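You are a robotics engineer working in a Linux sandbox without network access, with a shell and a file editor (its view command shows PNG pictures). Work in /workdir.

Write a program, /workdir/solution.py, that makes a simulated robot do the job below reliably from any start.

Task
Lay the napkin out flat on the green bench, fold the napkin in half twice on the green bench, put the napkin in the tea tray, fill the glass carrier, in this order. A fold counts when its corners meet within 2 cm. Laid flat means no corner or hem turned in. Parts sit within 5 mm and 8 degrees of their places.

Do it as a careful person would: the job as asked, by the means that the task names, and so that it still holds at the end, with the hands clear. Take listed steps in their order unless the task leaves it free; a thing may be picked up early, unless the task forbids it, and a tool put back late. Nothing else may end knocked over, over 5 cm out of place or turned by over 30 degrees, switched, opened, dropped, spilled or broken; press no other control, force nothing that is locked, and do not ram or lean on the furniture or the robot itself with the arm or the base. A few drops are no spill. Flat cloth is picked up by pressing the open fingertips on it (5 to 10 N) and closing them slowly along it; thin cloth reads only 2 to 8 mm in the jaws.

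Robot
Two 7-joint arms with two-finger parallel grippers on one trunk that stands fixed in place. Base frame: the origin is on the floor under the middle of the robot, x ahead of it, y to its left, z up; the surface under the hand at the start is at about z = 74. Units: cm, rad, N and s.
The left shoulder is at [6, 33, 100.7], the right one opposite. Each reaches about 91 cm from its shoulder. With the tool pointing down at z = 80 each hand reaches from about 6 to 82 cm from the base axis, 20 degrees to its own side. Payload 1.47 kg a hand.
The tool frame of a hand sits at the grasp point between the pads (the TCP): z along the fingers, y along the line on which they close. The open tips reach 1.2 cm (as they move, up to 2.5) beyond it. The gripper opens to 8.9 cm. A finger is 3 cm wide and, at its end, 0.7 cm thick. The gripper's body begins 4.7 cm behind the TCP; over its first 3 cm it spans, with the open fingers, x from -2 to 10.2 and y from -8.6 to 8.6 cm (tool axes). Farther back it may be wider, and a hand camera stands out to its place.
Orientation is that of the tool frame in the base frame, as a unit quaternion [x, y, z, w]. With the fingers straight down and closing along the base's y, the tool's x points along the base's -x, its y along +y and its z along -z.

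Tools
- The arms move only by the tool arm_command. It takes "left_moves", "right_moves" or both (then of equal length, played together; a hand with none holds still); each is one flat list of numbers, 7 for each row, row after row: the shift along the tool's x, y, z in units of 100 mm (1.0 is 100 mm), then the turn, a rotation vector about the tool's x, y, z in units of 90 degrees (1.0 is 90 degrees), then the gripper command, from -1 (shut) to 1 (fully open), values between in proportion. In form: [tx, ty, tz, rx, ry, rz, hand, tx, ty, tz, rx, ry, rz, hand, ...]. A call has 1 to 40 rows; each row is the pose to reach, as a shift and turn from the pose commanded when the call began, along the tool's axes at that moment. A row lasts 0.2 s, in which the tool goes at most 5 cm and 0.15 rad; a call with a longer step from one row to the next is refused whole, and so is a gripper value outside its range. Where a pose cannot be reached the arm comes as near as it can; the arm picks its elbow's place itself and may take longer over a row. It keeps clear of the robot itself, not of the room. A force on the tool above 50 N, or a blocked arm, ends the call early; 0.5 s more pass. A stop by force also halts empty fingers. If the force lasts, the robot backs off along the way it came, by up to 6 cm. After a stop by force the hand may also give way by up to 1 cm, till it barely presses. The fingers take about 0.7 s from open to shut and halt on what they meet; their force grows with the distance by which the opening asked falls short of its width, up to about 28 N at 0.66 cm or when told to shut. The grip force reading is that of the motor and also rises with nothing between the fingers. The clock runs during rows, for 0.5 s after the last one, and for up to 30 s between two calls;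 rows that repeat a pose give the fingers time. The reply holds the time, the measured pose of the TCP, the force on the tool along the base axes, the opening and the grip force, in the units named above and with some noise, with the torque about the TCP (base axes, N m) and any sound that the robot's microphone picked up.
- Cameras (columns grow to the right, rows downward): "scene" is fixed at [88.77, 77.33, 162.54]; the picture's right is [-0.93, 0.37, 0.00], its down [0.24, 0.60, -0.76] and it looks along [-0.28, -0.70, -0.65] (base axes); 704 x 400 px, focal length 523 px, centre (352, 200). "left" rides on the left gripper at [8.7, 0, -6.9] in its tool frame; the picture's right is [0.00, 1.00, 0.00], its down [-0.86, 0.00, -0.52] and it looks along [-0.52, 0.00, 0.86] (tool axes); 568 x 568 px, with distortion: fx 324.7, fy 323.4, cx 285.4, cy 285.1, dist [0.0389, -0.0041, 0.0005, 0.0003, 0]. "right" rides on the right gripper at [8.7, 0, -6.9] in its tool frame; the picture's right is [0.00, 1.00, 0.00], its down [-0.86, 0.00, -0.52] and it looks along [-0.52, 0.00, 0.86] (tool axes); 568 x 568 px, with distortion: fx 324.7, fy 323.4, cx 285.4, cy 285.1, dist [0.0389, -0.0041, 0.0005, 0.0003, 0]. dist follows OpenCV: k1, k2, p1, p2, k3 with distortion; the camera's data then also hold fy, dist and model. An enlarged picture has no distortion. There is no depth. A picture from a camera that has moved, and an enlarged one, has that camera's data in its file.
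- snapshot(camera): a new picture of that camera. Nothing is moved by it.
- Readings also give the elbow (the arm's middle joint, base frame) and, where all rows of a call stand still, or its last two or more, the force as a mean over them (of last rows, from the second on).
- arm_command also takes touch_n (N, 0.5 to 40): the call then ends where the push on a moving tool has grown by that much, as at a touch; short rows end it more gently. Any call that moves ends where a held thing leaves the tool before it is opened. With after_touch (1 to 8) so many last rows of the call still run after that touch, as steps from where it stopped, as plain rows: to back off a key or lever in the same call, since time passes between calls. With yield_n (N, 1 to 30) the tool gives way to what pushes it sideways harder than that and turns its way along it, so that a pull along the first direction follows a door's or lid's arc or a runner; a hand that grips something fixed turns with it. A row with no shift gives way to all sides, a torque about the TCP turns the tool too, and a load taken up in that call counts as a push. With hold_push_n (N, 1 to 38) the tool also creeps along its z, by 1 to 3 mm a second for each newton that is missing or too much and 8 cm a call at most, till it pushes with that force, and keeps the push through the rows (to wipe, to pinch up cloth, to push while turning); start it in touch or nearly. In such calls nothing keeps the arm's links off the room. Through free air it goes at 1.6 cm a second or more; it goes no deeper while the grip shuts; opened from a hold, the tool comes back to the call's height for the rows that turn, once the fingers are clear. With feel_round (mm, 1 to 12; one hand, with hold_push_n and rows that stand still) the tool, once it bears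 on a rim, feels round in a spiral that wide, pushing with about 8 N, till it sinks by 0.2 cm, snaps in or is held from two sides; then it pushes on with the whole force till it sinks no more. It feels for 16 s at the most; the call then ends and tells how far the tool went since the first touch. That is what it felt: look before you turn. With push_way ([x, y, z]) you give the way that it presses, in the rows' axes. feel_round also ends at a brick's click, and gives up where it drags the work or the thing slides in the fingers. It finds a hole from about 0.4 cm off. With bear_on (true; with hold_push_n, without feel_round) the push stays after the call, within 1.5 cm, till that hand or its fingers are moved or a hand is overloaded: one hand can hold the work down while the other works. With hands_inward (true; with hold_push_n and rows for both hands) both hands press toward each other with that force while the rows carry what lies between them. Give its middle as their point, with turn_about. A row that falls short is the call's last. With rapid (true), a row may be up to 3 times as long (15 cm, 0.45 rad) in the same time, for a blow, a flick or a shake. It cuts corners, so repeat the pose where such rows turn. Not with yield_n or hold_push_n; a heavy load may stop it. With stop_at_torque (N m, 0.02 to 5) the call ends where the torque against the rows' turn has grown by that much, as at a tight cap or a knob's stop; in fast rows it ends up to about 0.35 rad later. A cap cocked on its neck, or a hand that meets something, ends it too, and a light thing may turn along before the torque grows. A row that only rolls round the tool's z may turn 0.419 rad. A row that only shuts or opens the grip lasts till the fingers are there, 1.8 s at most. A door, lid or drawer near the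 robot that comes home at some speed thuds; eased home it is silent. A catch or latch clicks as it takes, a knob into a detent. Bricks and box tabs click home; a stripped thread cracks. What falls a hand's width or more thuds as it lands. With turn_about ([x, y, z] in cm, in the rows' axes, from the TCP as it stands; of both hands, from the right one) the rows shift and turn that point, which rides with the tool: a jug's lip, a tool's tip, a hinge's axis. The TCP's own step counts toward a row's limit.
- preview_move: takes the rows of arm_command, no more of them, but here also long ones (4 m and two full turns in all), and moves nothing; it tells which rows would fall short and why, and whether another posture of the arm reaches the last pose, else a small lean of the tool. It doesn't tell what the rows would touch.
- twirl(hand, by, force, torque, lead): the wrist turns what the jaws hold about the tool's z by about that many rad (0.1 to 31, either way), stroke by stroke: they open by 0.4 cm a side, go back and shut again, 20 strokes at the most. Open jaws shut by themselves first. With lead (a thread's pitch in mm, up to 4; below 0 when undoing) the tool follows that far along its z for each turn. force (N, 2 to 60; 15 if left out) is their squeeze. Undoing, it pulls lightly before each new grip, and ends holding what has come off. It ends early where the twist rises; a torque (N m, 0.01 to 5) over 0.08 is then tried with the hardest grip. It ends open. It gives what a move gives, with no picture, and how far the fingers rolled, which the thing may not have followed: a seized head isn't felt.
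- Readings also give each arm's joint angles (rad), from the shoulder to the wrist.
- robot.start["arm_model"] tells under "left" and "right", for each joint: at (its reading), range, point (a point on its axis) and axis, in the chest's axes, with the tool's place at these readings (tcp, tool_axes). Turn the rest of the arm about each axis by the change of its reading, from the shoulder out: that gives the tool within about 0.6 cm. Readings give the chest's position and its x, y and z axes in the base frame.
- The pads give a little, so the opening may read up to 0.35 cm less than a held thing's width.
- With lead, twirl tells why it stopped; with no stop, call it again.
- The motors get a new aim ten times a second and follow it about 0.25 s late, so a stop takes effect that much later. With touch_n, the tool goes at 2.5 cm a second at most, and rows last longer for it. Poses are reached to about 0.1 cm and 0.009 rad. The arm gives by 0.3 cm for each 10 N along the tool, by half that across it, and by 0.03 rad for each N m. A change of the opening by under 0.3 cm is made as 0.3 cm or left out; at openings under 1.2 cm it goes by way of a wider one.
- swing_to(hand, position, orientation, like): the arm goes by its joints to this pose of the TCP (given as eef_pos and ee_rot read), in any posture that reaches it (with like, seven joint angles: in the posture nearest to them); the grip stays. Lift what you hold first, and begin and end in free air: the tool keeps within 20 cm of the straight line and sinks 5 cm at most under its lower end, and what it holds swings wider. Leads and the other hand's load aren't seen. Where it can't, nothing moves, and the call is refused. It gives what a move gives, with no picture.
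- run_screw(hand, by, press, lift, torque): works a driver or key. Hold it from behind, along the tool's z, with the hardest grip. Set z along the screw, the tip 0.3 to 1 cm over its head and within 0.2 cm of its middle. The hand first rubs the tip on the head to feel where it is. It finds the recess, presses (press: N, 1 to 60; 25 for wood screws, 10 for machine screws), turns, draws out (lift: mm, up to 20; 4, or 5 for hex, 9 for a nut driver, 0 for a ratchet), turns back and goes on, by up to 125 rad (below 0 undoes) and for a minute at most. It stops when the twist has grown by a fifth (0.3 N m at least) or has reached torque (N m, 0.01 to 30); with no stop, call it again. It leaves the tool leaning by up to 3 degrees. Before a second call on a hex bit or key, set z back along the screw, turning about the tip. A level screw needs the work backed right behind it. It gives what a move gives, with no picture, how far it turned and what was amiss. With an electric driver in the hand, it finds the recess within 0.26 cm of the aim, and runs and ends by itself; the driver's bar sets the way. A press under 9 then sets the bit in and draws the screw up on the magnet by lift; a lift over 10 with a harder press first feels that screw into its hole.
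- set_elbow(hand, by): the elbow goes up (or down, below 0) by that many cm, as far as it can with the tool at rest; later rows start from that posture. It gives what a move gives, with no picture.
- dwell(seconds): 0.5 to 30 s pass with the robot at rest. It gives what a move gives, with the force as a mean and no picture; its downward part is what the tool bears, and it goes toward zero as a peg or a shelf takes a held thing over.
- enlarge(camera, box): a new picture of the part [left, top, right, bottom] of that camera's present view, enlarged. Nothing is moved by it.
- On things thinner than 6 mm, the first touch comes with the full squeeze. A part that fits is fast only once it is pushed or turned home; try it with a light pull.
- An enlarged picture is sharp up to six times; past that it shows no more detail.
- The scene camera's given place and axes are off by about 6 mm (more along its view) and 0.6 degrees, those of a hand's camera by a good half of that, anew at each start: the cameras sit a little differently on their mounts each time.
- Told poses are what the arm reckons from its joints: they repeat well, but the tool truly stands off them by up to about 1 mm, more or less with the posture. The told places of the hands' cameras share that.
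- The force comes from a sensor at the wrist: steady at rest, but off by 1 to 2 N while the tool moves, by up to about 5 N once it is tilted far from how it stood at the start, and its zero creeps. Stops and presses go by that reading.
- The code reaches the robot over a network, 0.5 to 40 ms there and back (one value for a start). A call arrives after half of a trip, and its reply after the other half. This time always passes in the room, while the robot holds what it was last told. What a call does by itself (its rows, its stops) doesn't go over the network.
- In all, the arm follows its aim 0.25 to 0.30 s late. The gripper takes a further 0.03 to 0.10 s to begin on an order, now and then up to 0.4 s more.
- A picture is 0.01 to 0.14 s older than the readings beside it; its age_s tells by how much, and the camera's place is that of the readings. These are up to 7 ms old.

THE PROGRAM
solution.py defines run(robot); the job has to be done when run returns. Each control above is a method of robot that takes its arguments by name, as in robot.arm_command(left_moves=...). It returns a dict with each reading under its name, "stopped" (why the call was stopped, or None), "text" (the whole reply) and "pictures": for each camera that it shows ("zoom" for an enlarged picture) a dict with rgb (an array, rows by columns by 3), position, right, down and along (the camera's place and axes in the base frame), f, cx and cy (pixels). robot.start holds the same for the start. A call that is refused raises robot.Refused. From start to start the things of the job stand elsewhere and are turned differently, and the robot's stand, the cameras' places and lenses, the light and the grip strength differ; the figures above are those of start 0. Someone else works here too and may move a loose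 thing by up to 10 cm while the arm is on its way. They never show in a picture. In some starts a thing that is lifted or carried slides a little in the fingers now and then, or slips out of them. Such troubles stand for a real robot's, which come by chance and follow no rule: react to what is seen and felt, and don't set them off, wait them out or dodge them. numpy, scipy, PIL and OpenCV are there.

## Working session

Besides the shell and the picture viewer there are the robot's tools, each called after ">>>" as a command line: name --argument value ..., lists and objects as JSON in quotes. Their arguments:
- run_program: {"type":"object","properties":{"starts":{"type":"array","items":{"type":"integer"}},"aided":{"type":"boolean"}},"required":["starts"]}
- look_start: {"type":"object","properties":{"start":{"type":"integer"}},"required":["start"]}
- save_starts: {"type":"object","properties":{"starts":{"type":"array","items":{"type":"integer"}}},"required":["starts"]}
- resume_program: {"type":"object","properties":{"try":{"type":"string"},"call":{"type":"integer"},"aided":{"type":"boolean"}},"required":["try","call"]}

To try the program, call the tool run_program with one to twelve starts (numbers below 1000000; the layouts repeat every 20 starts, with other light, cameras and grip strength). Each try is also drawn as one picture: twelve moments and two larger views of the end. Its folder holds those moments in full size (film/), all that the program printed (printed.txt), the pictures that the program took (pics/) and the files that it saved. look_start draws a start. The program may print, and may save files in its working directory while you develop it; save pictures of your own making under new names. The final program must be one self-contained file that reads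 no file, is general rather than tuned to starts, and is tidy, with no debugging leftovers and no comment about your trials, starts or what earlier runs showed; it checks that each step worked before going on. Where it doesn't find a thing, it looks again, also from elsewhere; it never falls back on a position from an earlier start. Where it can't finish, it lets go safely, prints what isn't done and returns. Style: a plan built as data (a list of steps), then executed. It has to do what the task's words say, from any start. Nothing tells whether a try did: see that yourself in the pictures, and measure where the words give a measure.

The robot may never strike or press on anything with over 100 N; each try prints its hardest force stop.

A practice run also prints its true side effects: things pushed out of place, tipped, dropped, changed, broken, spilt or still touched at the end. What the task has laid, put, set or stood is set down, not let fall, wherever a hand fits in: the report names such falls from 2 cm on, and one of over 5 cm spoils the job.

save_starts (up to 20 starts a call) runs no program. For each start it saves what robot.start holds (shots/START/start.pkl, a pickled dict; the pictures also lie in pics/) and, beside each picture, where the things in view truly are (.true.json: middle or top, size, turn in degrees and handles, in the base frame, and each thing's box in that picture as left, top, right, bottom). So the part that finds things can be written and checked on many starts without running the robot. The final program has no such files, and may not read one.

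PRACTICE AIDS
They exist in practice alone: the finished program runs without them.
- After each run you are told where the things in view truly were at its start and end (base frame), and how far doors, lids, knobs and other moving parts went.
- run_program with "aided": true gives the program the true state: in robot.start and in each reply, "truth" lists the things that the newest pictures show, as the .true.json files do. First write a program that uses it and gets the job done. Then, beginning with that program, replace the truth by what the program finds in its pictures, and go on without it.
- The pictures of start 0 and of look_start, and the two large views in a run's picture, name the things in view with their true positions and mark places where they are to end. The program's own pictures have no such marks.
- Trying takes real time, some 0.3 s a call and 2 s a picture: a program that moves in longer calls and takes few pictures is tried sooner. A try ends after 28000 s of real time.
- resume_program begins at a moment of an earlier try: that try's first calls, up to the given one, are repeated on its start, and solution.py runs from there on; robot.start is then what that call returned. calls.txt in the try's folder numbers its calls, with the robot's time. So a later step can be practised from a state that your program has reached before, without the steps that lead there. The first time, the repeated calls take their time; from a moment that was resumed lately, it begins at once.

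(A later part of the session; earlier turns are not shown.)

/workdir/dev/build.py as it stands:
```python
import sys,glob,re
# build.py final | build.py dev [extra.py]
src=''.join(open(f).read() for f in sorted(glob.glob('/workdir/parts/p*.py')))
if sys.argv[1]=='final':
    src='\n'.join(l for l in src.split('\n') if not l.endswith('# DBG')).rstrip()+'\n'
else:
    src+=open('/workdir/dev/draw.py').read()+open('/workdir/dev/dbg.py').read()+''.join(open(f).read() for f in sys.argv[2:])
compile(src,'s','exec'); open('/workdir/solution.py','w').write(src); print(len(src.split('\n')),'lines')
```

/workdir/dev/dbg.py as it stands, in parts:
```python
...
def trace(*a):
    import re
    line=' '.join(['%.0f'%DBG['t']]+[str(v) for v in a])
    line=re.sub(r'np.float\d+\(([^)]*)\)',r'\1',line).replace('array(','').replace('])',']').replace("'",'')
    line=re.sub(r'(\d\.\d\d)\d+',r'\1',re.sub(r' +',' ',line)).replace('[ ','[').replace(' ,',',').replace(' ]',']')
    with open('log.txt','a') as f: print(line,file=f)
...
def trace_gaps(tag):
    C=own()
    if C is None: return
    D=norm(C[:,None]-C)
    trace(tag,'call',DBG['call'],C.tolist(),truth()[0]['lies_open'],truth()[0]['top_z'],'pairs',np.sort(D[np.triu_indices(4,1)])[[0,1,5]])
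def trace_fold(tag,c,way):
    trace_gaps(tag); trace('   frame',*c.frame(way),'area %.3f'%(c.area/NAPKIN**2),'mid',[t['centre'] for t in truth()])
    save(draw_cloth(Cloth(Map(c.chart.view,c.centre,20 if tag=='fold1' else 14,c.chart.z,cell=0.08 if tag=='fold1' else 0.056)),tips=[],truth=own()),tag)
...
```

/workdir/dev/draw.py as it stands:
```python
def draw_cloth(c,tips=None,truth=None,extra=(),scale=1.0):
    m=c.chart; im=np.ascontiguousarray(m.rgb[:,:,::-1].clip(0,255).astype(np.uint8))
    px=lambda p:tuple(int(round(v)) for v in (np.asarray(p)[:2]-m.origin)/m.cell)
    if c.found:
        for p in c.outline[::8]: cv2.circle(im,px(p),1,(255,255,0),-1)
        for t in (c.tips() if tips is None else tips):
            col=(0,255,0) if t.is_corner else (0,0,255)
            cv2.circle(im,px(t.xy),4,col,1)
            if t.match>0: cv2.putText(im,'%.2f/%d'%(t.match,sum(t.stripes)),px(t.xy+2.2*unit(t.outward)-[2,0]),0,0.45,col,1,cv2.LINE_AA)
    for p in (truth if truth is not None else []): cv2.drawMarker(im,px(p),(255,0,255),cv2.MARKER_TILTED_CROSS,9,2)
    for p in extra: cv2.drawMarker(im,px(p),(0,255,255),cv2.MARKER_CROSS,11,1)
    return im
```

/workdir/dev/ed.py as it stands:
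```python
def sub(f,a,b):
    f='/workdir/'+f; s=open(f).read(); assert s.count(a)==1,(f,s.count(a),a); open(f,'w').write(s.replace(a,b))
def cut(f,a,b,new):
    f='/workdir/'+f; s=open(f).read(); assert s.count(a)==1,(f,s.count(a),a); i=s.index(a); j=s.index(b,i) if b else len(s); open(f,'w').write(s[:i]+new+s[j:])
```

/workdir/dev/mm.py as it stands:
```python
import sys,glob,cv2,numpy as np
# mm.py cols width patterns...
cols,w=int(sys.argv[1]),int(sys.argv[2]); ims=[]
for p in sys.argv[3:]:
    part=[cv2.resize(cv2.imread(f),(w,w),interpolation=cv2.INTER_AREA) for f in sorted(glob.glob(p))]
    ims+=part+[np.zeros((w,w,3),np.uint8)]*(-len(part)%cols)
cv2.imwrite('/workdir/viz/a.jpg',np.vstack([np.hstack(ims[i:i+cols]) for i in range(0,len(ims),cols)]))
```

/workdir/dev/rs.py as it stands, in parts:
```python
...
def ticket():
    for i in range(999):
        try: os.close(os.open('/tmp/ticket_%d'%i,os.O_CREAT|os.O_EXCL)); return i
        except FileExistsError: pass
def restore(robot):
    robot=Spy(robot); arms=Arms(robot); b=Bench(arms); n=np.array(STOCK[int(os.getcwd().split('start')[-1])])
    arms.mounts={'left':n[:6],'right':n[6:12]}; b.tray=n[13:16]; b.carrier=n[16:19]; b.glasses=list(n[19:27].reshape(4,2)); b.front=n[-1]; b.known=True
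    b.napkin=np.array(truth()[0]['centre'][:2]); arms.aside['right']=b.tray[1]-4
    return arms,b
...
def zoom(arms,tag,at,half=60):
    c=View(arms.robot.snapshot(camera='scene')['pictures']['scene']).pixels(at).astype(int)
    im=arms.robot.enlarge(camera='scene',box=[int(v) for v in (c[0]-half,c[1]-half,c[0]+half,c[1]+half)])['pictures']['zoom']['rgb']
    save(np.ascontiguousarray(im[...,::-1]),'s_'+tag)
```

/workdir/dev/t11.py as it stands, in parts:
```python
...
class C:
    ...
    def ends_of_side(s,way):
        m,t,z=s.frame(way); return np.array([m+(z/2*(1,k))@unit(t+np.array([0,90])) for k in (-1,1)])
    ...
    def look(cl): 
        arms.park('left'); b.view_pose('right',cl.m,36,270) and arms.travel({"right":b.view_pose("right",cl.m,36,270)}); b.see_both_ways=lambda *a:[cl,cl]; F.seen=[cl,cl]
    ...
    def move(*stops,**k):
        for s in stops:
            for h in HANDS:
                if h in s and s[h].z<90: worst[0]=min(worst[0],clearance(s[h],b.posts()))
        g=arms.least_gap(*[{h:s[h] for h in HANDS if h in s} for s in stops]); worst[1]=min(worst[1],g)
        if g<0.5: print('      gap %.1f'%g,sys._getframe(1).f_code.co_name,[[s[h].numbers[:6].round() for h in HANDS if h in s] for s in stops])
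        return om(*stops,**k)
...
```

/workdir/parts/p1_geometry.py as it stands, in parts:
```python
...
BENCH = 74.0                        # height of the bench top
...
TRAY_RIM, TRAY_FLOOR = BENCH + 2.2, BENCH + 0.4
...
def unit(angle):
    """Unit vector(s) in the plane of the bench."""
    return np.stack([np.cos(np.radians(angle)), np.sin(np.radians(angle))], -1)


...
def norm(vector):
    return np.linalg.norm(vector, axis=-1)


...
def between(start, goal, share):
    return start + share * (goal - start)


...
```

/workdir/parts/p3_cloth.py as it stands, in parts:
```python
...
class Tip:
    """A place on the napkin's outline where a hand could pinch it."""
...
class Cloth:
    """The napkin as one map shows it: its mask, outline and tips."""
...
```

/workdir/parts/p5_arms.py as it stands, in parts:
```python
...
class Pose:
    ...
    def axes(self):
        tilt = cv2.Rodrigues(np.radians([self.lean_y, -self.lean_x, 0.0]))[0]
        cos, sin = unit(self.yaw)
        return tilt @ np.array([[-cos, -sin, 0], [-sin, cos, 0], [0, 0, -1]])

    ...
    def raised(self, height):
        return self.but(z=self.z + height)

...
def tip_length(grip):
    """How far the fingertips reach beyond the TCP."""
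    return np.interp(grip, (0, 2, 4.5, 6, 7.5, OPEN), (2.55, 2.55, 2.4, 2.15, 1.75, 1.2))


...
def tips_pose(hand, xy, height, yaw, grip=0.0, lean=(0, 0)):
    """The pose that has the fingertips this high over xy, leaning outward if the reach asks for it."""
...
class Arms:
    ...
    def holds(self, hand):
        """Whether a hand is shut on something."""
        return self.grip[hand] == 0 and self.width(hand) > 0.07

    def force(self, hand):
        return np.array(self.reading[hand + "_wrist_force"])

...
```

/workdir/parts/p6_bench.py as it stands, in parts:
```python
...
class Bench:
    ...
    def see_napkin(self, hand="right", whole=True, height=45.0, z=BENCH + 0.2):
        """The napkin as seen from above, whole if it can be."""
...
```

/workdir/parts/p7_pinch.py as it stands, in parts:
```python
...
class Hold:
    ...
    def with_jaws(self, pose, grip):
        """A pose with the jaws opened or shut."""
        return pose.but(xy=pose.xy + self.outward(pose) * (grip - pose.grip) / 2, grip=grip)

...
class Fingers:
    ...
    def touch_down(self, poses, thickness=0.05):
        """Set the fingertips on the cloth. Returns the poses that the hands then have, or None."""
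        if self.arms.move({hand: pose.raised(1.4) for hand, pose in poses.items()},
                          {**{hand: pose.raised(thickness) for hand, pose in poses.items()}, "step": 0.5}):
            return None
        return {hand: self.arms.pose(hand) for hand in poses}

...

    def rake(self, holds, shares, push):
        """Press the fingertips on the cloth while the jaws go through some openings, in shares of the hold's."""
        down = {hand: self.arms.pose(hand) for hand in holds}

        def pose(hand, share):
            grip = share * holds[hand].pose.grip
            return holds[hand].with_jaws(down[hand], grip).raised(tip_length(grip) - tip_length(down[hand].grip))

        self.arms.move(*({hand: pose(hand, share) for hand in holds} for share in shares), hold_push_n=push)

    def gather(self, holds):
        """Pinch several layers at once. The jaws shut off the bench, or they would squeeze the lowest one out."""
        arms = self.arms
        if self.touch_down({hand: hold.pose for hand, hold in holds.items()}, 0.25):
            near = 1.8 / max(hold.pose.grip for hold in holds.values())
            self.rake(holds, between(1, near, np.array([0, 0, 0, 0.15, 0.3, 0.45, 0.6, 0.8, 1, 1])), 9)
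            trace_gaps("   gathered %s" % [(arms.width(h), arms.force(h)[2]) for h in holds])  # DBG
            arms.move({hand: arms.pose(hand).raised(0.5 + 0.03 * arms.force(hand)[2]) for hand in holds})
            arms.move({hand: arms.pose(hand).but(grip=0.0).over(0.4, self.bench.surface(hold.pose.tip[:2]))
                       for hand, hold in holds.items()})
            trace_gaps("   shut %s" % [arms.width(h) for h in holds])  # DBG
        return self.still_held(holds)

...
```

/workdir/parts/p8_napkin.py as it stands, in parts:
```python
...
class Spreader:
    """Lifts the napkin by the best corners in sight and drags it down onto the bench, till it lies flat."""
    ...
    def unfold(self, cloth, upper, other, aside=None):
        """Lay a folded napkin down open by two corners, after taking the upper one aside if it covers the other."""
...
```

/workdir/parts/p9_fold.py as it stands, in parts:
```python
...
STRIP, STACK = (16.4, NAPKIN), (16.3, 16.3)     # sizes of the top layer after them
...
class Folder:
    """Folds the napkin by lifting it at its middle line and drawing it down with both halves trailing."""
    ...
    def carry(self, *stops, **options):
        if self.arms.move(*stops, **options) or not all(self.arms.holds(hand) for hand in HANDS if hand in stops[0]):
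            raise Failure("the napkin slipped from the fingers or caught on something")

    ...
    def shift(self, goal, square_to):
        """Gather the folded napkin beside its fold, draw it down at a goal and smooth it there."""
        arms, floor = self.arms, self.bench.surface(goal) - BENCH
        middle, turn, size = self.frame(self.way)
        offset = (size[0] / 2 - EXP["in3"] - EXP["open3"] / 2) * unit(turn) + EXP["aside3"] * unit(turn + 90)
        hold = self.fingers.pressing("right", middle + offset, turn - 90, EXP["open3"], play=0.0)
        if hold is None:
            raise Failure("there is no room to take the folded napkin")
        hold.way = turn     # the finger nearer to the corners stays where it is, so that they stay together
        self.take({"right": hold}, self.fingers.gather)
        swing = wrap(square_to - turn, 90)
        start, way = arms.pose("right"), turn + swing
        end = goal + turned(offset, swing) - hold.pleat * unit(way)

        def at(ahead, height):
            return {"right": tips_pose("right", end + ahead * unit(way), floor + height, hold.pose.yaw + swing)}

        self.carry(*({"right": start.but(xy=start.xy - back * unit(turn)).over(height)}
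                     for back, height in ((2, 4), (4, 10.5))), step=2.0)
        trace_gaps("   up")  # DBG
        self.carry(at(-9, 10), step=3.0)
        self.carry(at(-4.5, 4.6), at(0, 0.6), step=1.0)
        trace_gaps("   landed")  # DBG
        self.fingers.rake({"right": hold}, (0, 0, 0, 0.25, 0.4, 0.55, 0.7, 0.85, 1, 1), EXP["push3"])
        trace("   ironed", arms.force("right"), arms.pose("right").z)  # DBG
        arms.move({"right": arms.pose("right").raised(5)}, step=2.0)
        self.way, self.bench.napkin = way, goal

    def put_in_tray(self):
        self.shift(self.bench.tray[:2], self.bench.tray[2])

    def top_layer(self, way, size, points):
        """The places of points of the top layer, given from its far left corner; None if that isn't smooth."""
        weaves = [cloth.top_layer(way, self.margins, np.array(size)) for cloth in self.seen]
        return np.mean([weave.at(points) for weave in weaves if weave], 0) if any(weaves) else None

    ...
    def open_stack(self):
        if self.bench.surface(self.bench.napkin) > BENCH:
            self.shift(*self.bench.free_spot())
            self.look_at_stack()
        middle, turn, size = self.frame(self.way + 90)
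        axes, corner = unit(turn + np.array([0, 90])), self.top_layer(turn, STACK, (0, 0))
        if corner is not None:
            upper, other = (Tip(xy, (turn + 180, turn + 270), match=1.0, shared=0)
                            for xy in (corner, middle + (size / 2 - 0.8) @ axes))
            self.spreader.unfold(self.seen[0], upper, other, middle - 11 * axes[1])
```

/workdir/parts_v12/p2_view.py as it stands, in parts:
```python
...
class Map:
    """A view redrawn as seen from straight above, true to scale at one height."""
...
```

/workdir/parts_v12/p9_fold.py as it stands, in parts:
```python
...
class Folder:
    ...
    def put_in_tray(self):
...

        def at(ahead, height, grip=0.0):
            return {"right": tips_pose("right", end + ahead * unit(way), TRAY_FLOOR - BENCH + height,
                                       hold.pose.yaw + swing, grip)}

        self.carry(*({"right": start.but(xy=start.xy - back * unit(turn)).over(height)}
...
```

```bash
cd /workdir && sed -n '/^30 /,/^56 /p' runs/068_start97/moves.txt | cut -c1-170; grep -h "ironed \[[-0-9]" runs/053_start*/log.txt | head; grep -h -A1 "^[0-9]* tray call" runs/053_start*/log.txt | cut -c1-200
```

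```text
30 198.2 real 213 r [ 44.4 -17.5  80.7 180.1  -0.2  -0.3] w8.88 F[0.7, -0.1, 0.2] J[ 21   6   1 140  -1  35  22] 
31 199.6 real 220 r [ 44.4 -17.5  75.5 180.1   0.2   0.3] w8.88 F[-0.1, -0.4, 0.8] J[ 21  14   1 141   0  25  22] 
32 202.3 real 242 r [ 44.7 -13.7  76.7 180.2   0.5   0.5] w1.78 F[-0.5, 1.3, 12.9] J[ 24  14   2 137  -1  28  27] 
33 203.1 real 248 r [ 44.4 -13.9  76.9 180.1   0.1   0.1] w1.66 F[0.3, -0.4, 0.5] J[ 24  14   2 138  -1  28  27] 
34 204.0 real 254 r [ 44.4 -13.9  77.  180.    0.2   0.1] w1.15 F[0.3, 0.0, 1.0] J[ 24  14   2 138  -1  29  27] 
35 206.0 real 267 r [ 44.4  -9.9  87.1 180.    0.1   0.1] w0.59 F[0.1, -0.1, -0.4] J[ 27   3   4 130   0  46  31] 
36 208.5 real 283 r [ 54.5 -37.2  86.9 156.8   0.1   0.3] w0.41 F[0.3, 0.0, -0.3] J[  7  10 -12 122   3  48  16] 
37 211.8 real 312 r [ 50.9 -45.4  77.9 156.3   0.2  -0. ] w0.41 F[0.6, 0.5, 6.3] J[ -1  18 -14 129   8  33   3] 
38 214.4 real 332 r [ 49.  -49.5  76.2 156.3   0.1  -0. ] w8.88 F[-0.1, 0.1, 0.0] J[ -6  20 -14 131   9  30  -4] 
39 215.5 real 339 r [ 48.9 -49.4  81.3 156.3   0.2  -0. ] w8.88 F[-0.3, -0.3, 0.3] J[ -5  12 -16 130   6  38  -1] 
40 217.3 real 342 r [ 49.  -49.5  93.9 156.3   0.1  -0. ] w8.88 F[-0.2, -0.2, 0.0] J[ -4   0 -17 122   0  58   3] 
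41 219.8 real 346 r [ 52.2 -37.3  91.   90.2   0.  -16.1] w8.88 F[-0.4, -0.3, -0.1] J[  6   3  -5 124 -19  55 103] 
43 220.6 real 349 r [ 52.1 -37.3  94.   90.2  -0.1 -16. ] w8.88 F[-0.2, -0.4, -0.6] J[  6   1  -5 122 -19  59 101] 
44 222.8 real 352 r [ 52.2 -47.6  94.  234.3  -0.1   9.7] w8.88 F[-0.3, -0.1, -0.1] J[-10   7 -12 113  12  65 -82] 
45 224.3 real 355 r [ 52.1 -50.3  91.  269.8  -0.   15.8] w8.88 F[0.0, -0.3, -0.2] J[ -16   13  -11  110   18   65 -126] 
47 225.6 real 358 r [ 52.1 -50.2  94.  269.8   0.1  15.7] w8.88 F[-0.6, -0.3, -0.5] J[ -16   11  -11  108   17   70 -124] 
48 228.3 real 363 r [ 50.7 -46.   80.8 146.1  -0.2   0.1] w8.88 F[0.1, -0.1, -0.2] J[ -5  14 -12 129   5  38  14] 
49 229.7 real 369 r [ 50.7 -46.1  75.9 146.6   0.    0.1] w8.88 F[-0.6, 0.0, 1.4] J[ -6  21 -10 129   7  30  12] 
50 232.2 real 390 r [ 53.  -43.   77.  146.4   0.8   0.1] w1.92 F[0.4, 1.0, 12.4] J[ -3  21  -9 127   7  32  17] 
51 233.0 real 396 r [ 52.6 -43.   77.1 146.3   0.3   0. ] w1.81 F[-0.3, -0.7, 2.0] J[ -3  20 -10 127   6  32  17] 
52 233.7 real 402 r [ 52.6 -43.   77.3 146.3   0.3   0. ] w0.44 F[-0.3, -0.1, -0.2] J[ -2  20 -10 127   6  33  17] 
53 235.5 real 420 r [ 54.8 -39.7  87.  146.3   0.3   0. ] w0.41 F[-0.3, 0.0, -0.6] J[  1  11 -10 120   3  48  24] 
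54 238.6 real 451 r [ 51.7  -0.9  86.4 180.2  -0.1  -0.2] w0.41 F[-0.1, -0.2, -0.1] J[ 27  23   9 104  -5  53  38] 
55 241.9 real 483 r [ 51.8  -9.8  77.2 180.1   0.1   0.3] w0.41 F[-0.5, -0.2, 0.2] J[ 20  25   7 119  -5  36  30] 
56 244.5 real 502 r [ 51.7 -14.3  75.5 180.    0.    0.2] w8.88 F[-0.2, -0.2, 0.0] J[ 16  25   6 123  -4  32  25] 
271 ironed [0.1 0.1 2.7] 75.82
232 ironed [-0.8 1.5 7.5] 75.97
580 ironed [0.5 0.1 3.1] 75.81
395 ironed [0.6 1. 5.5] 75.9
227 ironed [-0.1 0.2 3.1] 75.81
624 ironed [-0.3 0.2 2.6] 75.81
274 tray call 137 [[65.4, -49.8, 74.5], [64.2, -51.2, 74.5], [63.5, -50.3, 74.7], [64.0, -48.7, 74.6]] 0.21 78.8 pairs [1.16 1.68 2.51]
274 frame [53.83 -51.13] 242.00 [14.1 18.] area 0.20 mid [[54.2, -51.4, 75.4]]
--
236 tray call 137 [[61.8, -35.9, 74.5], [61.4, -38.0, 74.5], [60.8, -37.5, 74.8], [61.1, -36.5, 74.6]] 0.26 76.9 pairs [0.84 0.93 2.14]
236 frame [53.68 -45.28] 275.72 [17.12 17.] area 0.25 mid [[53.8, -45.2, 74.9]]
--
584 tray call 338 [[56.0, -52.4, 75.4], [55.8, -52.8, 74.5], [56.5, -55.5, 74.5], [56.6, -56.1, 74.5]] 0.21 77.8 pairs [0.61 1. 3.85]
584 frame [49.25 -60.97] 283.18 [14. 16.87] area 0.20 mid [[49.6, -61.4, 75.3]]
--
398 tray call 207 [[50.5, -50.0, 74.6], [50.1, -51.1, 74.5], [50.6, -51.7, 75.3], [49.4, -51.1, 74.7]] 0.23 77.7 pairs [0.73 1.12 1.84]
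398 frame [43.56 -59.14] 280.81 [15.61 16.56] area 0.22 mid [[44.2, -59.9, 75.1]]
--
230 tray call 128 [[60.9, -42.3, 74.5], [59.4, -43.7, 74.5], [58.9, -43.3, 74.8], [58.2, -42.3, 74.7]] 0.25 77.6 pairs [0.71 1.22 2.71]
230 frame [48.72 -43.81] 236.35 [15.9 17.92] area 0.24 mid [[48.5, -43.9, 75.1]]
--
630 tray call 355 [[59.0, -41.3, 74.5], [58.0, -41.3, 74.5], [58.0, -42.0, 74.5], [58.0, -41.6, 74.7]] 0.19 78.9 pairs [0.36 0.45 1.22]
630 frame [48.53 -43.65] 247.56 [13.22 17.22] area 0.19 mid [[48.4, -43.8, 75.5]]
```

```bash
cd /workdir && cat > /tmp/e3.py <<'EOF'
exec(open('/workdir/dev/ed.py').read())
f='parts/p9_fold.py'
sub(f,'''        def at(ahead, height):
            return {"right": tips_pose("right", end + ahead * unit(way), floor + height, hold.pose.yaw + swing)}
''','''        def at(ahead, height, grip=0.0):
            xy = end + (ahead + grip / 2) * unit(way)
            return {"right": tips_pose("right", xy, floor + height, hold.pose.yaw + swing, grip)}
''')
cut(f,'        self.carry(at(-4.5, 4.6), at(0, 0.6), step=1.0)','        trace("   ironed"','''        self.carry(at(-4.5, 5.0), at(EXP["over3"], 2.2), at(0, 0.7), step=1.0)
        trace_gaps("   landed %s" % arms.force("right"))  # DBG
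        arms.move(*({**at(0, EXP["z3"] + height, share * hold.pose.grip), "rows": 2}
                    for share, height in ((0, 0.4), (0.25, 0.1), (0.5, 0), (0.75, 0), (1, 0), (1, 0))))
''')
cut(f,'        axes, corner = unit(turn + np.array([0, 90]))','''

#''' if False else None,'''        axes, outer = unit(turn + np.array([0, 90])), self.seen[0].ends_of_side(turn)[1]
        top = self.top_layer(turn, STACK, (0, 0))
        if top is None or norm(top - outer) > 3:
            top = outer - (0.8, 1.2) @ axes
        upper, other = (Tip(xy, (turn + 180, turn + 270), match=1.0, shared=0) for xy in (top, outer - (0.8, 0.8) @ axes))
        self.spreader.unfold(self.seen[0], upper, other, middle - 11 * axes[1])


''')
f='parts/p7_pinch.py'
cut(f,'    def rake(self, holds, shares, push):','            trace_gaps("   gathered','''    def gather(self, holds):
        """Pinch several layers at once. The jaws shut off the bench, or they would squeeze the lowest one out."""
        arms, down = self.arms, self.touch_down({hand: hold.pose for hand, hold in holds.items()}, 0.25)

        def raked(hand, share):
            grip = between(down[hand].grip, 1.8, share)
            return holds[hand].with_jaws(down[hand], grip).raised(tip_length(grip) - tip_length(down[hand].grip))

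        if down:
            arms.move(*({hand: raked(hand, share) for hand in holds}
                        for share in (0, 0, 0, 0.15, 0.3, 0.45, 0.6, 0.8, 1, 1)), hold_push_n=9)
''')
EOF
python3 /tmp/e3.py; cat > dev/exp.py <<'EOF'
import os,random
EXP=dict(until=1e9,shift1=0.45,shift2=0.15,hem2=1.2,dskew=0.0,aside3=3.0,in3=1.6,open3=8.9,z3=-0.15,over3=-1.0)
EOF
rm -f /tmp/ticket_*; cat > dev/x20.py <<'EOF'
def run(robot):
    arms,b=restore(robot); S=Spreader(arms,b); F=Folder(arms,b,S); F.way=270; F.margins=np.array([2.89,2.89])
    EXP.update([dict(over3=1.0),dict(over3=-1.0,in3=2.6),dict(over3=1.0,open3=7.2,aside3=2.0)][int(os.getcwd().split('runs/')[-1][:3])%3] if 'runs/' in os.getcwd() else {}); trace(os.getcwd(),EXP)
    F.seen=[Cloth(Map(arms.look('right'),b.napkin,26,BENCH+.5))]
    F.put_in_tray(); c=b.see_napkin(height=30,z=TRAY_FLOOR+.5); trace_fold('tray',c,F.way)
EOF
python3 dev/build.py dev dev/exp.py dev/rs.py dev/x20.py; grep -n "^2[5-8] " runs/068_start97/calls.txt | cut -c1-150; sed -n 1,3p runs/068_start97/calls.txt | cut -c1-150; grep -n snapshot runs/068_start97/calls.txt | sed -n 1,30p | cut -c1-80
```

```text
2136 lines
25:25 34.6 s arm_command
26:26 37.6 s arm_command
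27:27 40.5 s arm_command
28:28 41.4 s arm_command
1 1.5 s arm_command
2 1.5 s snapshot
3 3.9 s arm_command
2:2 1.5 s snapshot
4:4 3.9 s snapshot
9:9 9.8 s snapshot
11:11 11.6 s snapshot
13:13 13.2 s snapshot
16:16 17.2 s snapshot
19:19 25.0 s snapshot
21:21 27.6 s snapshot
29:29 41.5 s snapshot
31:31 45.6 s snapshot
46:46 73.0 s snapshot
60:60 98.0 s snapshot
69:69 113.2 s snapshot
71:71 116.4 s snapshot
74:74 119.6 s snapshot
88:88 145.2 s snapshot
90:90 147.0 s snapshot
93:93 149.8 s snapshot
97:97 154.5 s snapshot
113:113 188.7 s snapshot
117:117 193.2 s snapshot
132:132 219.8 s snapshot
136:136 224.3 s snapshot
150:150 248.6 s snapshot
154:154 253.0 s snapshot
161:161 262.6 s snapshot
165:165 265.5 s snapshot
168:168 273.8 s snapshot
172:172 278.6 s snapshot
177:177 286.0 s snapshot
```

```bash
cd /workdir && sed -i "s/\[int(os.getcwd().split('runs\/')\[-1\]\[:3\])%3\] if 'runs\/' in os.getcwd() else {})/[ticket()%3])/" dev/x20.py && grep -c ticket dev/x20.py && python3 dev/build.py dev dev/exp.py dev/rs.py dev/x20.py
```

```text
1
2136 lines
```

>>> resume_program --try "068_start97" --call 117 --aided true

```text
start 97: the program ran to its end; ended at 219 s after 16 calls; force stops 0; side effects: none; picture: runs/069_start97/film.png
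truly, at the start (base frame, cm): napkin middle [47.0, -15.0, 76.1], its own corners [[48.4, -13.5, 74.1], [37.5, -20.2, 74.6], [41.4, -12.5, 75.2], [48.2, -17.6, 78.9]], 17% lying open; green bench top [64.8, -14.8, 74.0], turned -90.0 degrees; tea tray top [47.5, -45.7, 74.4], turned -113.0 degrees; glass carrier middle [53.5, 11.9, 80.7], turned -92.0 degrees; chai glass middle [32.0, 8.5, 78.0], turned -93.0 degrees; chai glass middle [31.6, 19.5, 78.0], turned -90.0 degrees; chai glass middle [40.4, 7.6, 78.0], turned -89.0 degrees; chai glass middle [41.7, 19.9, 78.0], turned -86.0 degrees; tea tray middle [47.5, -45.7, 75.1], turned -113.0 degrees
truly, at the end (base frame, cm): napkin middle [47.8, -45.8, 74.8], its own corners [[59.3, -41.8, 74.5], [56.1, -45.3, 74.4], [58.4, -41.9, 74.6], [57.8, -41.4, 74.6]], 26% lying open; green bench top [64.8, -14.8, 74.0], turned -90.0 degrees; tea tray top [47.5, -45.7, 74.4], turned -113.0 degrees; glass carrier middle [53.5, 11.9, 80.7], turned -92.0 degrees; chai glass middle [32.0, 8.5, 78.0], turned -93.0 degrees; chai glass middle [31.6, 19.5, 78.0], turned -90.0 degrees; chai glass middle [40.4, 7.6, 78.0], turned -89.0 degrees; chai glass middle [41.7, 19.9, 78.0], turned -86.0 degrees; tea tray middle [47.5, -45.7, 75.1], turned -113.0 degrees
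```

>>> resume_program --try "068_start97" --call 117 --aided true

```text
start 97: the program ran to its end; ended at 218 s after 16 calls; force stops 0; side effects: none; picture: runs/070_start97/film.png
truly, at the start (base frame, cm): napkin middle [47.0, -15.0, 76.1], its own corners [[48.4, -13.5, 74.1], [37.5, -20.2, 74.6], [41.4, -12.5, 75.2], [48.2, -17.6, 78.9]], 17% lying open; green bench top [64.8, -14.8, 74.0], turned -90.0 degrees; tea tray top [47.5, -45.7, 74.4], turned -113.0 degrees; glass carrier middle [53.5, 11.9, 80.7], turned -92.0 degrees; chai glass middle [32.0, 8.5, 78.0], turned -93.0 degrees; chai glass middle [31.6, 19.5, 78.0], turned -90.0 degrees; chai glass middle [40.4, 7.6, 78.0], turned -89.0 degrees; chai glass middle [41.7, 19.9, 78.0], turned -86.0 degrees; tea tray middle [47.5, -45.7, 75.1], turned -113.0 degrees
truly, at the end (base frame, cm): napkin middle [49.2, -43.5, 75.8], its own corners [[59.6, -41.7, 74.5], [57.0, -41.7, 74.4], [58.4, -42.3, 74.6], [57.4, -40.3, 74.6]], 17% lying open; green bench top [64.8, -14.8, 74.0], turned -90.0 degrees; tea tray top [47.5, -45.7, 74.4], turned -113.0 degrees; glass carrier middle [53.5, 11.9, 80.7], turned -92.0 degrees; chai glass middle [32.0, 8.5, 78.0], turned -93.0 degrees; chai glass middle [31.6, 19.5, 78.0], turned -90.0 degrees; chai glass middle [40.4, 7.6, 78.0], turned -89.0 degrees; chai glass middle [41.7, 19.9, 78.0], turned -86.0 degrees; tea tray middle [47.5, -45.7, 75.1], turned -113.0 degrees
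```

>>> resume_program --try "068_start97" --call 117 --aided true

```text
start 97: the program ran to its end; ended at 218 s after 16 calls; force stops 0; side effects: none; picture: runs/071_start97/film.png
truly, at the start (base frame, cm): napkin middle [47.0, -15.0, 76.1], its own corners [[48.4, -13.5, 74.1], [37.5, -20.2, 74.6], [41.4, -12.5, 75.2], [48.2, -17.6, 78.9]], 17% lying open; green bench top [64.8, -14.8, 74.0], turned -90.0 degrees; tea tray top [47.5, -45.7, 74.4], turned -113.0 degrees; glass carrier middle [53.5, 11.9, 80.7], turned -92.0 degrees; chai glass middle [32.0, 8.5, 78.0], turned -93.0 degrees; chai glass middle [31.6, 19.5, 78.0], turned -90.0 degrees; chai glass middle [40.4, 7.6, 78.0], turned -89.0 degrees; chai glass middle [41.7, 19.9, 78.0], turned -86.0 degrees; tea tray middle [47.5, -45.7, 75.1], turned -113.0 degrees
truly, at the end (base frame, cm): napkin middle [48.3, -44.4, 74.9], its own corners [[59.7, -40.2, 74.5], [58.3, -38.9, 74.5], [58.8, -42.0, 74.7], [58.2, -40.4, 74.8]], 26% lying open; green bench top [64.8, -14.8, 74.0], turned -90.0 degrees; tea tray top [47.5, -45.7, 74.4], turned -113.0 degrees; glass carrier middle [53.5, 11.9, 80.7], turned -92.0 degrees; chai glass middle [32.0, 8.5, 78.0], turned -93.0 degrees; chai glass middle [31.6, 19.5, 78.0], turned -90.0 degrees; chai glass middle [40.4, 7.6, 78.0], turned -89.0 degrees; chai glass middle [41.7, 19.9, 78.0], turned -86.0 degrees; tea tray middle [47.5, -45.7, 75.1], turned -113.0 degrees
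```

```bash
cd /workdir && for r in 069 070 071; do cut -c1-240 runs/${r}_start97/log.txt | grep -v seen; done; python3 dev/mm.py 3 500 'runs/0[67][019]_start97/d*tray.jpg'; ls runs/0[67][019]_start97/d*tray.jpg
```

```text
193 /workdir/runs/069_start97 {until: 1000000000.0, shift1: 0.45, shift2: 0.15, hem2: 1.2, dskew: 0.0, aside3: 3.0, in3: 1.6, open3: 8.9, z3: -0.15, over3: 1.0}
202 gathered [(1.81, 12.8)] call 6 [[50.5, -5.4, 74.1], [50.9, -7.3, 74.1], [50.4, -6.6, 74.3], [49.3, -5.8, 74.3]] 0.19 78.0 pairs [0.88 1.22 2.2]
203 shut [1.0] call 8 [[50.6, -5.6, 74.1], [50.9, -7.5, 74.1], [50.3, -6.9, 74.3], [49.3, -5.9, 74.4]] 0.19 78.4 pairs [0.87 1.35 2.28]
205 up call 9 [[51.0, -8.8, 76.3], [50.3, -10.0, 77.3], [50.1, -7.8, 78.0], [49.5, -8.2, 77.2]] 0.1 88.6 pairs [1.08 1.71 2.32]
212 landed [0.1 -0.4 3.7] call 11 [[60.2, -41.3, 74.5], [57.1, -44.3, 74.4], [59.0, -41.5, 75.1], [58.6, -41.2, 74.9]] 0.19 79.3 pairs [0.54 1.36 4.32]
214 ironed [-0.5 1.3 10.1] 75.75
219 tray call 16 [[59.3, -41.8, 74.5], [56.1, -45.3, 74.4], [58.4, -41.9, 74.6], [57.8, -41.4, 74.6]] 0.26 76.1 pairs [0.78 0.91 4.74]
219 frame [47.51 -45.73] 244.05 [17.14 17.19] area 0.25 mid [[47.8, -45.8, 74.8]]
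193 /workdir/runs/070_start97 {until: 1000000000.0, shift1: 0.45, shift2: 0.15, hem2: 1.2, dskew: 0.0, aside3: 3.0, in3: 2.6, open3: 8.9, z3: -0.15, over3: -1.0}
202 gathered [(1.89, 11.0)] call 6 [[50.7, -5.4, 74.1], [50.9, -7.4, 74.1], [50.3, -6.5, 74.5], [49.3, -5.6, 74.3]] 0.18 78.5 pairs [1.15 1.24 2.42]
204 shut [0.78] call 8 [[50.7, -6.0, 74.1], [50.9, -8.0, 74.1], [50.1, -7.2, 74.3], [49.2, -6.2, 74.4]] 0.17 79.2 pairs [1.15 1.35 2.49]
206 up call 9 [[51.0, -9.0, 78.0], [50.3, -9.9, 79.0], [50.1, -8.3, 79.4], [48.4, -8.5, 77.6]] 0.1 88.5 pairs [1.52 1.66 2.74]
211 landed [-0.3 0.4 7.3] call 11 [[60.1, -42.4, 74.5], [58.1, -42.0, 74.4], [58.8, -42.7, 75.1], [58.2, -40.9, 74.6]] 0.15 79.7 pairs [1.12 1.21 2.42]
214 ironed [0.2 1.7 8.8] 75.64
218 tray call 16 [[59.6, -41.7, 74.5], [57.0, -41.7, 74.4], [58.4, -42.3, 74.6], [57.4, -40.3, 74.6]] 0.17 79.4 pairs [1.35 1.47 2.61]
218 frame [49.57 -42.97] 240.35 [12.06 17.46] area 0.17 mid [[49.2, -43.5, 75.8]]
193 /workdir/runs/071_start97 {until: 1000000000.0, shift1: 0.45, shift2: 0.15, hem2: 1.2, dskew: 0.0, aside3: 2.0, in3: 1.6, open3: 7.2, z3: -0.15, over3: 1.0}
202 gathered [(1.78, 11.0)] call 6 [[50.5, -5.7, 74.1], [50.9, -7.6, 74.1], [50.4, -6.8, 74.3], [49.3, -6.0, 74.3]] 0.2 78.2 pairs [0.96 1.12 2.27]
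204 shut [0.96] call 8 [[50.7, -5.5, 74.1], [51.0, -7.4, 74.1], [50.1, -7.0, 74.4], [49.4, -5.9, 74.4]] 0.2 77.9 pairs [1.03 1.3 2.21]
206 up call 9 [[50.1, -9.9, 74.1], [48.7, -12.3, 74.2], [50.0, -10.7, 76.0], [48.9, -10.5, 74.7]] 0.09 88.0 pairs [1.47 1.71 2.78]
212 landed [-0.5 -0.5 0.9] call 11 [[60.0, -39.9, 74.5], [58.4, -38.5, 74.5], [59.0, -41.7, 74.7], [58.5, -40.1, 74.8]] 0.21 79.1 pairs [1.54 1.63 3.26]
215 ironed [0.7 0.7 5.6] 76.36
218 tray call 16 [[59.7, -40.2, 74.5], [58.3, -38.9, 74.5], [58.8, -42.0, 74.7], [58.2, -40.4, 74.8]] 0.26 76.9 pairs [1.53 1.54 3.15]
218 frame [48.46 -44.48] 248.45 [17.13 17.44] area 0.25 mid [[48.3, -44.4, 74.9]]
runs/069_start97/d02_tray.jpg
runs/070_start97/d02_tray.jpg
runs/071_start97/d02_tray.jpg
```

View /workdir/viz/a.jpg

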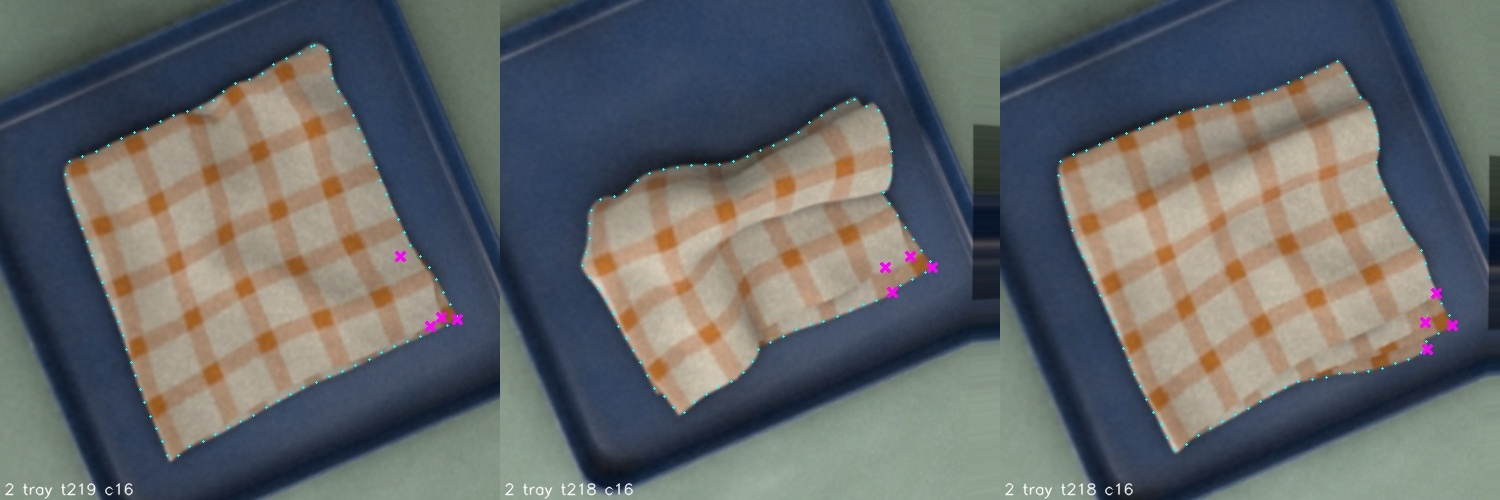

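```bash
cd /workdir && cat > /tmp/e4.py <<'EOF'
exec(open('/workdir/dev/ed.py').read())
f='parts/p9_fold.py'
cut(f,'        self.carry(at(-9, 10), step=3.0)','        trace_gaps("   landed %s"','''        # The hanging corners are swept back, by the tray's rim, before they come down on its floor.
        self.carry(at(-18, 10), step=3.0)
        self.carry(at(-13, EXP["h3"][0]), at(-9, EXP["h3"][1]), step=1.5)
        trace_gaps("   rim"); EXP.get("look", list)()  # DBG
        self.carry(at(-3.5, EXP["h3"][2]), at(1, 2.2), at(0, 0.7), step=1.0)
''')
EOF
python3 /tmp/e4.py; sed -i 's/over3=-1.0/h3=(8,7,5.2)/' dev/exp.py
rm -f /tmp/ticket_*; cat > dev/x20.py <<'EOF'
def run(robot):
    arms,b=restore(robot); S=Spreader(arms,b); F=Folder(arms,b,S); F.way=270; F.margins=np.array([2.89,2.89])
    EXP.update([dict(h3=(8,7,5.2),look=lambda:zoom(arms,'rim',arms.pose('right').place-(0,0,4),70)),dict(h3=(7,6,4.6),aside3=1.5)][ticket()%2]); trace(EXP)
    F.seen=[Cloth(Map(arms.look('right'),b.napkin,26,BENCH+.5))]
    F.put_in_tray(); c=b.see_napkin(height=30,z=TRAY_FLOOR+.5); trace_fold('tray',c,F.way)
EOF
python3 dev/build.py dev dev/exp.py dev/rs.py dev/x20.py
```

```text
2139 lines
```

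>>> resume_program --try "068_start97" --call 117 --aided true

```text
start 97: the program ran to its end; ended at 220 s after 19 calls; force stops 0; side effects: none; picture: runs/072_start97/film.png
truly, at the start (base frame, cm): napkin middle [47.0, -15.0, 76.1], its own corners [[48.4, -13.5, 74.1], [37.5, -20.2, 74.6], [41.4, -12.5, 75.2], [48.2, -17.6, 78.9]], 17% lying open; green bench top [64.8, -14.8, 74.0], turned -90.0 degrees; tea tray top [47.5, -45.7, 74.4], turned -113.0 degrees; glass carrier middle [53.5, 11.9, 80.7], turned -92.0 degrees; chai glass middle [32.0, 8.5, 78.0], turned -93.0 degrees; chai glass middle [31.6, 19.5, 78.0], turned -90.0 degrees; chai glass middle [40.4, 7.6, 78.0], turned -89.0 degrees; chai glass middle [41.7, 19.9, 78.0], turned -86.0 degrees; tea tray middle [47.5, -45.7, 75.1], turned -113.0 degrees
truly, at the end (base frame, cm): napkin middle [48.5, -44.4, 74.7], its own corners [[60.3, -40.9, 74.6], [59.3, -41.4, 74.5], [59.1, -42.0, 74.7], [58.5, -40.1, 74.8]], 27% lying open; green bench top [64.8, -14.8, 74.0], turned -90.0 degrees; tea tray top [47.5, -45.7, 74.4], turned -113.0 degrees; glass carrier middle [53.5, 11.9, 80.7], turned -92.0 degrees; chai glass middle [32.0, 8.5, 78.0], turned -93.0 degrees; chai glass middle [31.6, 19.5, 78.0], turned -90.0 degrees; chai glass middle [40.4, 7.6, 78.0], turned -89.0 degrees; chai glass middle [41.7, 19.9, 78.0], turned -86.0 degrees; tea tray middle [47.5, -45.7, 75.1], turned -113.0 degrees
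```

>>> resume_program --try "068_start97" --call 117 --aided true

```text
start 97: the program ran to its end; ended at 220 s after 17 calls; force stops 0; side effects: none; picture: runs/073_start97/film.png
truly, at the start (base frame, cm): napkin middle [47.0, -15.0, 76.1], its own corners [[48.4, -13.5, 74.1], [37.5, -20.2, 74.6], [41.4, -12.5, 75.2], [48.2, -17.6, 78.9]], 17% lying open; green bench top [64.8, -14.8, 74.0], turned -90.0 degrees; tea tray top [47.5, -45.7, 74.4], turned -113.0 degrees; glass carrier middle [53.5, 11.9, 80.7], turned -92.0 degrees; chai glass middle [32.0, 8.5, 78.0], turned -93.0 degrees; chai glass middle [31.6, 19.5, 78.0], turned -90.0 degrees; chai glass middle [40.4, 7.6, 78.0], turned -89.0 degrees; chai glass middle [41.7, 19.9, 78.0], turned -86.0 degrees; tea tray middle [47.5, -45.7, 75.1], turned -113.0 degrees
truly, at the end (base frame, cm): napkin middle [48.4, -44.4, 74.9], its own corners [[59.9, -40.6, 74.5], [59.3, -40.4, 74.5], [58.9, -41.8, 74.7], [58.1, -40.3, 74.8]], 26% lying open; green bench top [64.8, -14.8, 74.0], turned -90.0 degrees; tea tray top [47.5, -45.7, 74.4], turned -113.0 degrees; glass carrier middle [53.5, 11.9, 80.7], turned -92.0 degrees; chai glass middle [32.0, 8.5, 78.0], turned -93.0 degrees; chai glass middle [31.6, 19.5, 78.0], turned -90.0 degrees; chai glass middle [40.4, 7.6, 78.0], turned -89.0 degrees; chai glass middle [41.7, 19.9, 78.0], turned -86.0 degrees; tea tray middle [47.5, -45.7, 75.1], turned -113.0 degrees
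```

```bash
cd /workdir && for r in 072 073; do cut -c1-240 runs/${r}_start97/log.txt | grep -v seen; done; python3 dev/mm.py 3 500 'runs/07[23]_start97/d*[ym].jpg'
```

```text
193 {until: 1000000000.0, shift1: 0.45, shift2: 0.15, hem2: 1.2, dskew: 0.0, aside3: 3.0, in3: 1.6, open3: 8.9, z3: -0.15, h3: (8, 7, 5.2), look: <function run.<locals>.<lambda> at 0x7fa12293f560>}
202 gathered [(1.85, 12.3)] call 6 [[50.4, -5.3, 74.1], [50.8, -7.2, 74.1], [50.3, -6.4, 74.3], [49.2, -5.6, 74.3]] 0.19 78.0 pairs [0.96 1.12 2.27]
204 shut [1.18] call 8 [[50.8, -5.6, 74.1], [51.0, -7.6, 74.1], [50.4, -6.9, 74.4], [49.5, -5.8, 74.4]] 0.19 78.3 pairs [0.97 1.35 2.36]
206 up call 9 [[50.9, -8.3, 76.3], [50.1, -9.0, 76.9], [50.3, -8.6, 77.9], [49.0, -8.6, 76.3]] 0.09 88.2 pairs [1.1 1.22 2.06]
210 rim call 11 [[62.2, -36.3, 74.1], [60.9, -36.7, 74.3], [61.1, -36.7, 75.2], [60.5, -35.2, 74.3]] 0.12 85.1 pairs [0.92 1.37 2.03]
213 landed [0. 0. -0.1] call 14 [[60.5, -40.9, 74.6], [59.4, -41.3, 74.5], [59.3, -41.9, 74.7], [58.7, -40.0, 74.8]] 0.19 78.9 pairs [0.64 1.17 2.02]
216 ironed [0. 1.1 7.2] 75.77
220 tray call 19 [[60.3, -40.9, 74.6], [59.3, -41.4, 74.5], [59.1, -42.0, 74.7], [58.5, -40.1, 74.8]] 0.27 76.4 pairs [0.66 1.12 1.99]
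220 frame [48.46 -44.5] 242.67 [17.13 17.45] area 0.26 mid [[48.5, -44.4, 74.7]]
193 {until: 1000000000.0, shift1: 0.45, shift2: 0.15, hem2: 1.2, dskew: 0.0, aside3: 1.5, in3: 1.6, open3: 8.9, z3: -0.15, h3: (7, 6, 4.6)}
202 gathered [(1.85, 14.0)] call 6 [[50.4, -5.4, 74.1], [50.8, -7.3, 74.1], [50.3, -6.5, 74.3], [49.2, -5.6, 74.3]] 0.19 78.0 pairs [0.96 1.12 2.34]
204 shut [1.15] call 8 [[50.5, -5.5, 74.1], [50.8, -7.5, 74.1], [50.1, -6.7, 74.3], [49.3, -5.8, 74.3]] 0.18 78.2 pairs [1.08 1.2 2.28]
206 up call 9 [[50.0, -8.0, 75.5], [49.8, -8.4, 75.8], [49.8, -7.6, 77.7], [48.4, -8.1, 76.3]] 0.09 88.3 pairs [0.54 1.52 2.24]
210 rim call 11 [[62.4, -34.8, 74.1], [61.6, -35.1, 74.1], [61.3, -35.9, 74.6], [60.7, -34.6, 74.3]] 0.14 84.2 pairs [0.85 0.99 1.72]
213 landed [0. -0.7 0.8] call 12 [[60.3, -41.0, 74.5], [59.7, -40.6, 74.5], [59.2, -42.1, 74.7], [58.5, -40.7, 74.8]] 0.19 79.0 pairs [0.72 1.24 1.85]
216 ironed [0.3 1.3 6.3] 75.82
220 tray call 17 [[59.9, -40.6, 74.5], [59.3, -40.4, 74.5], [58.9, -41.8, 74.7], [58.1, -40.3, 74.8]] 0.26 76.7 pairs [0.63 1.24 1.85]
220 frame [48.42 -44.52] 245.32 [16.77 17.64] area 0.25 mid [[48.4, -44.4, 74.9]]
```

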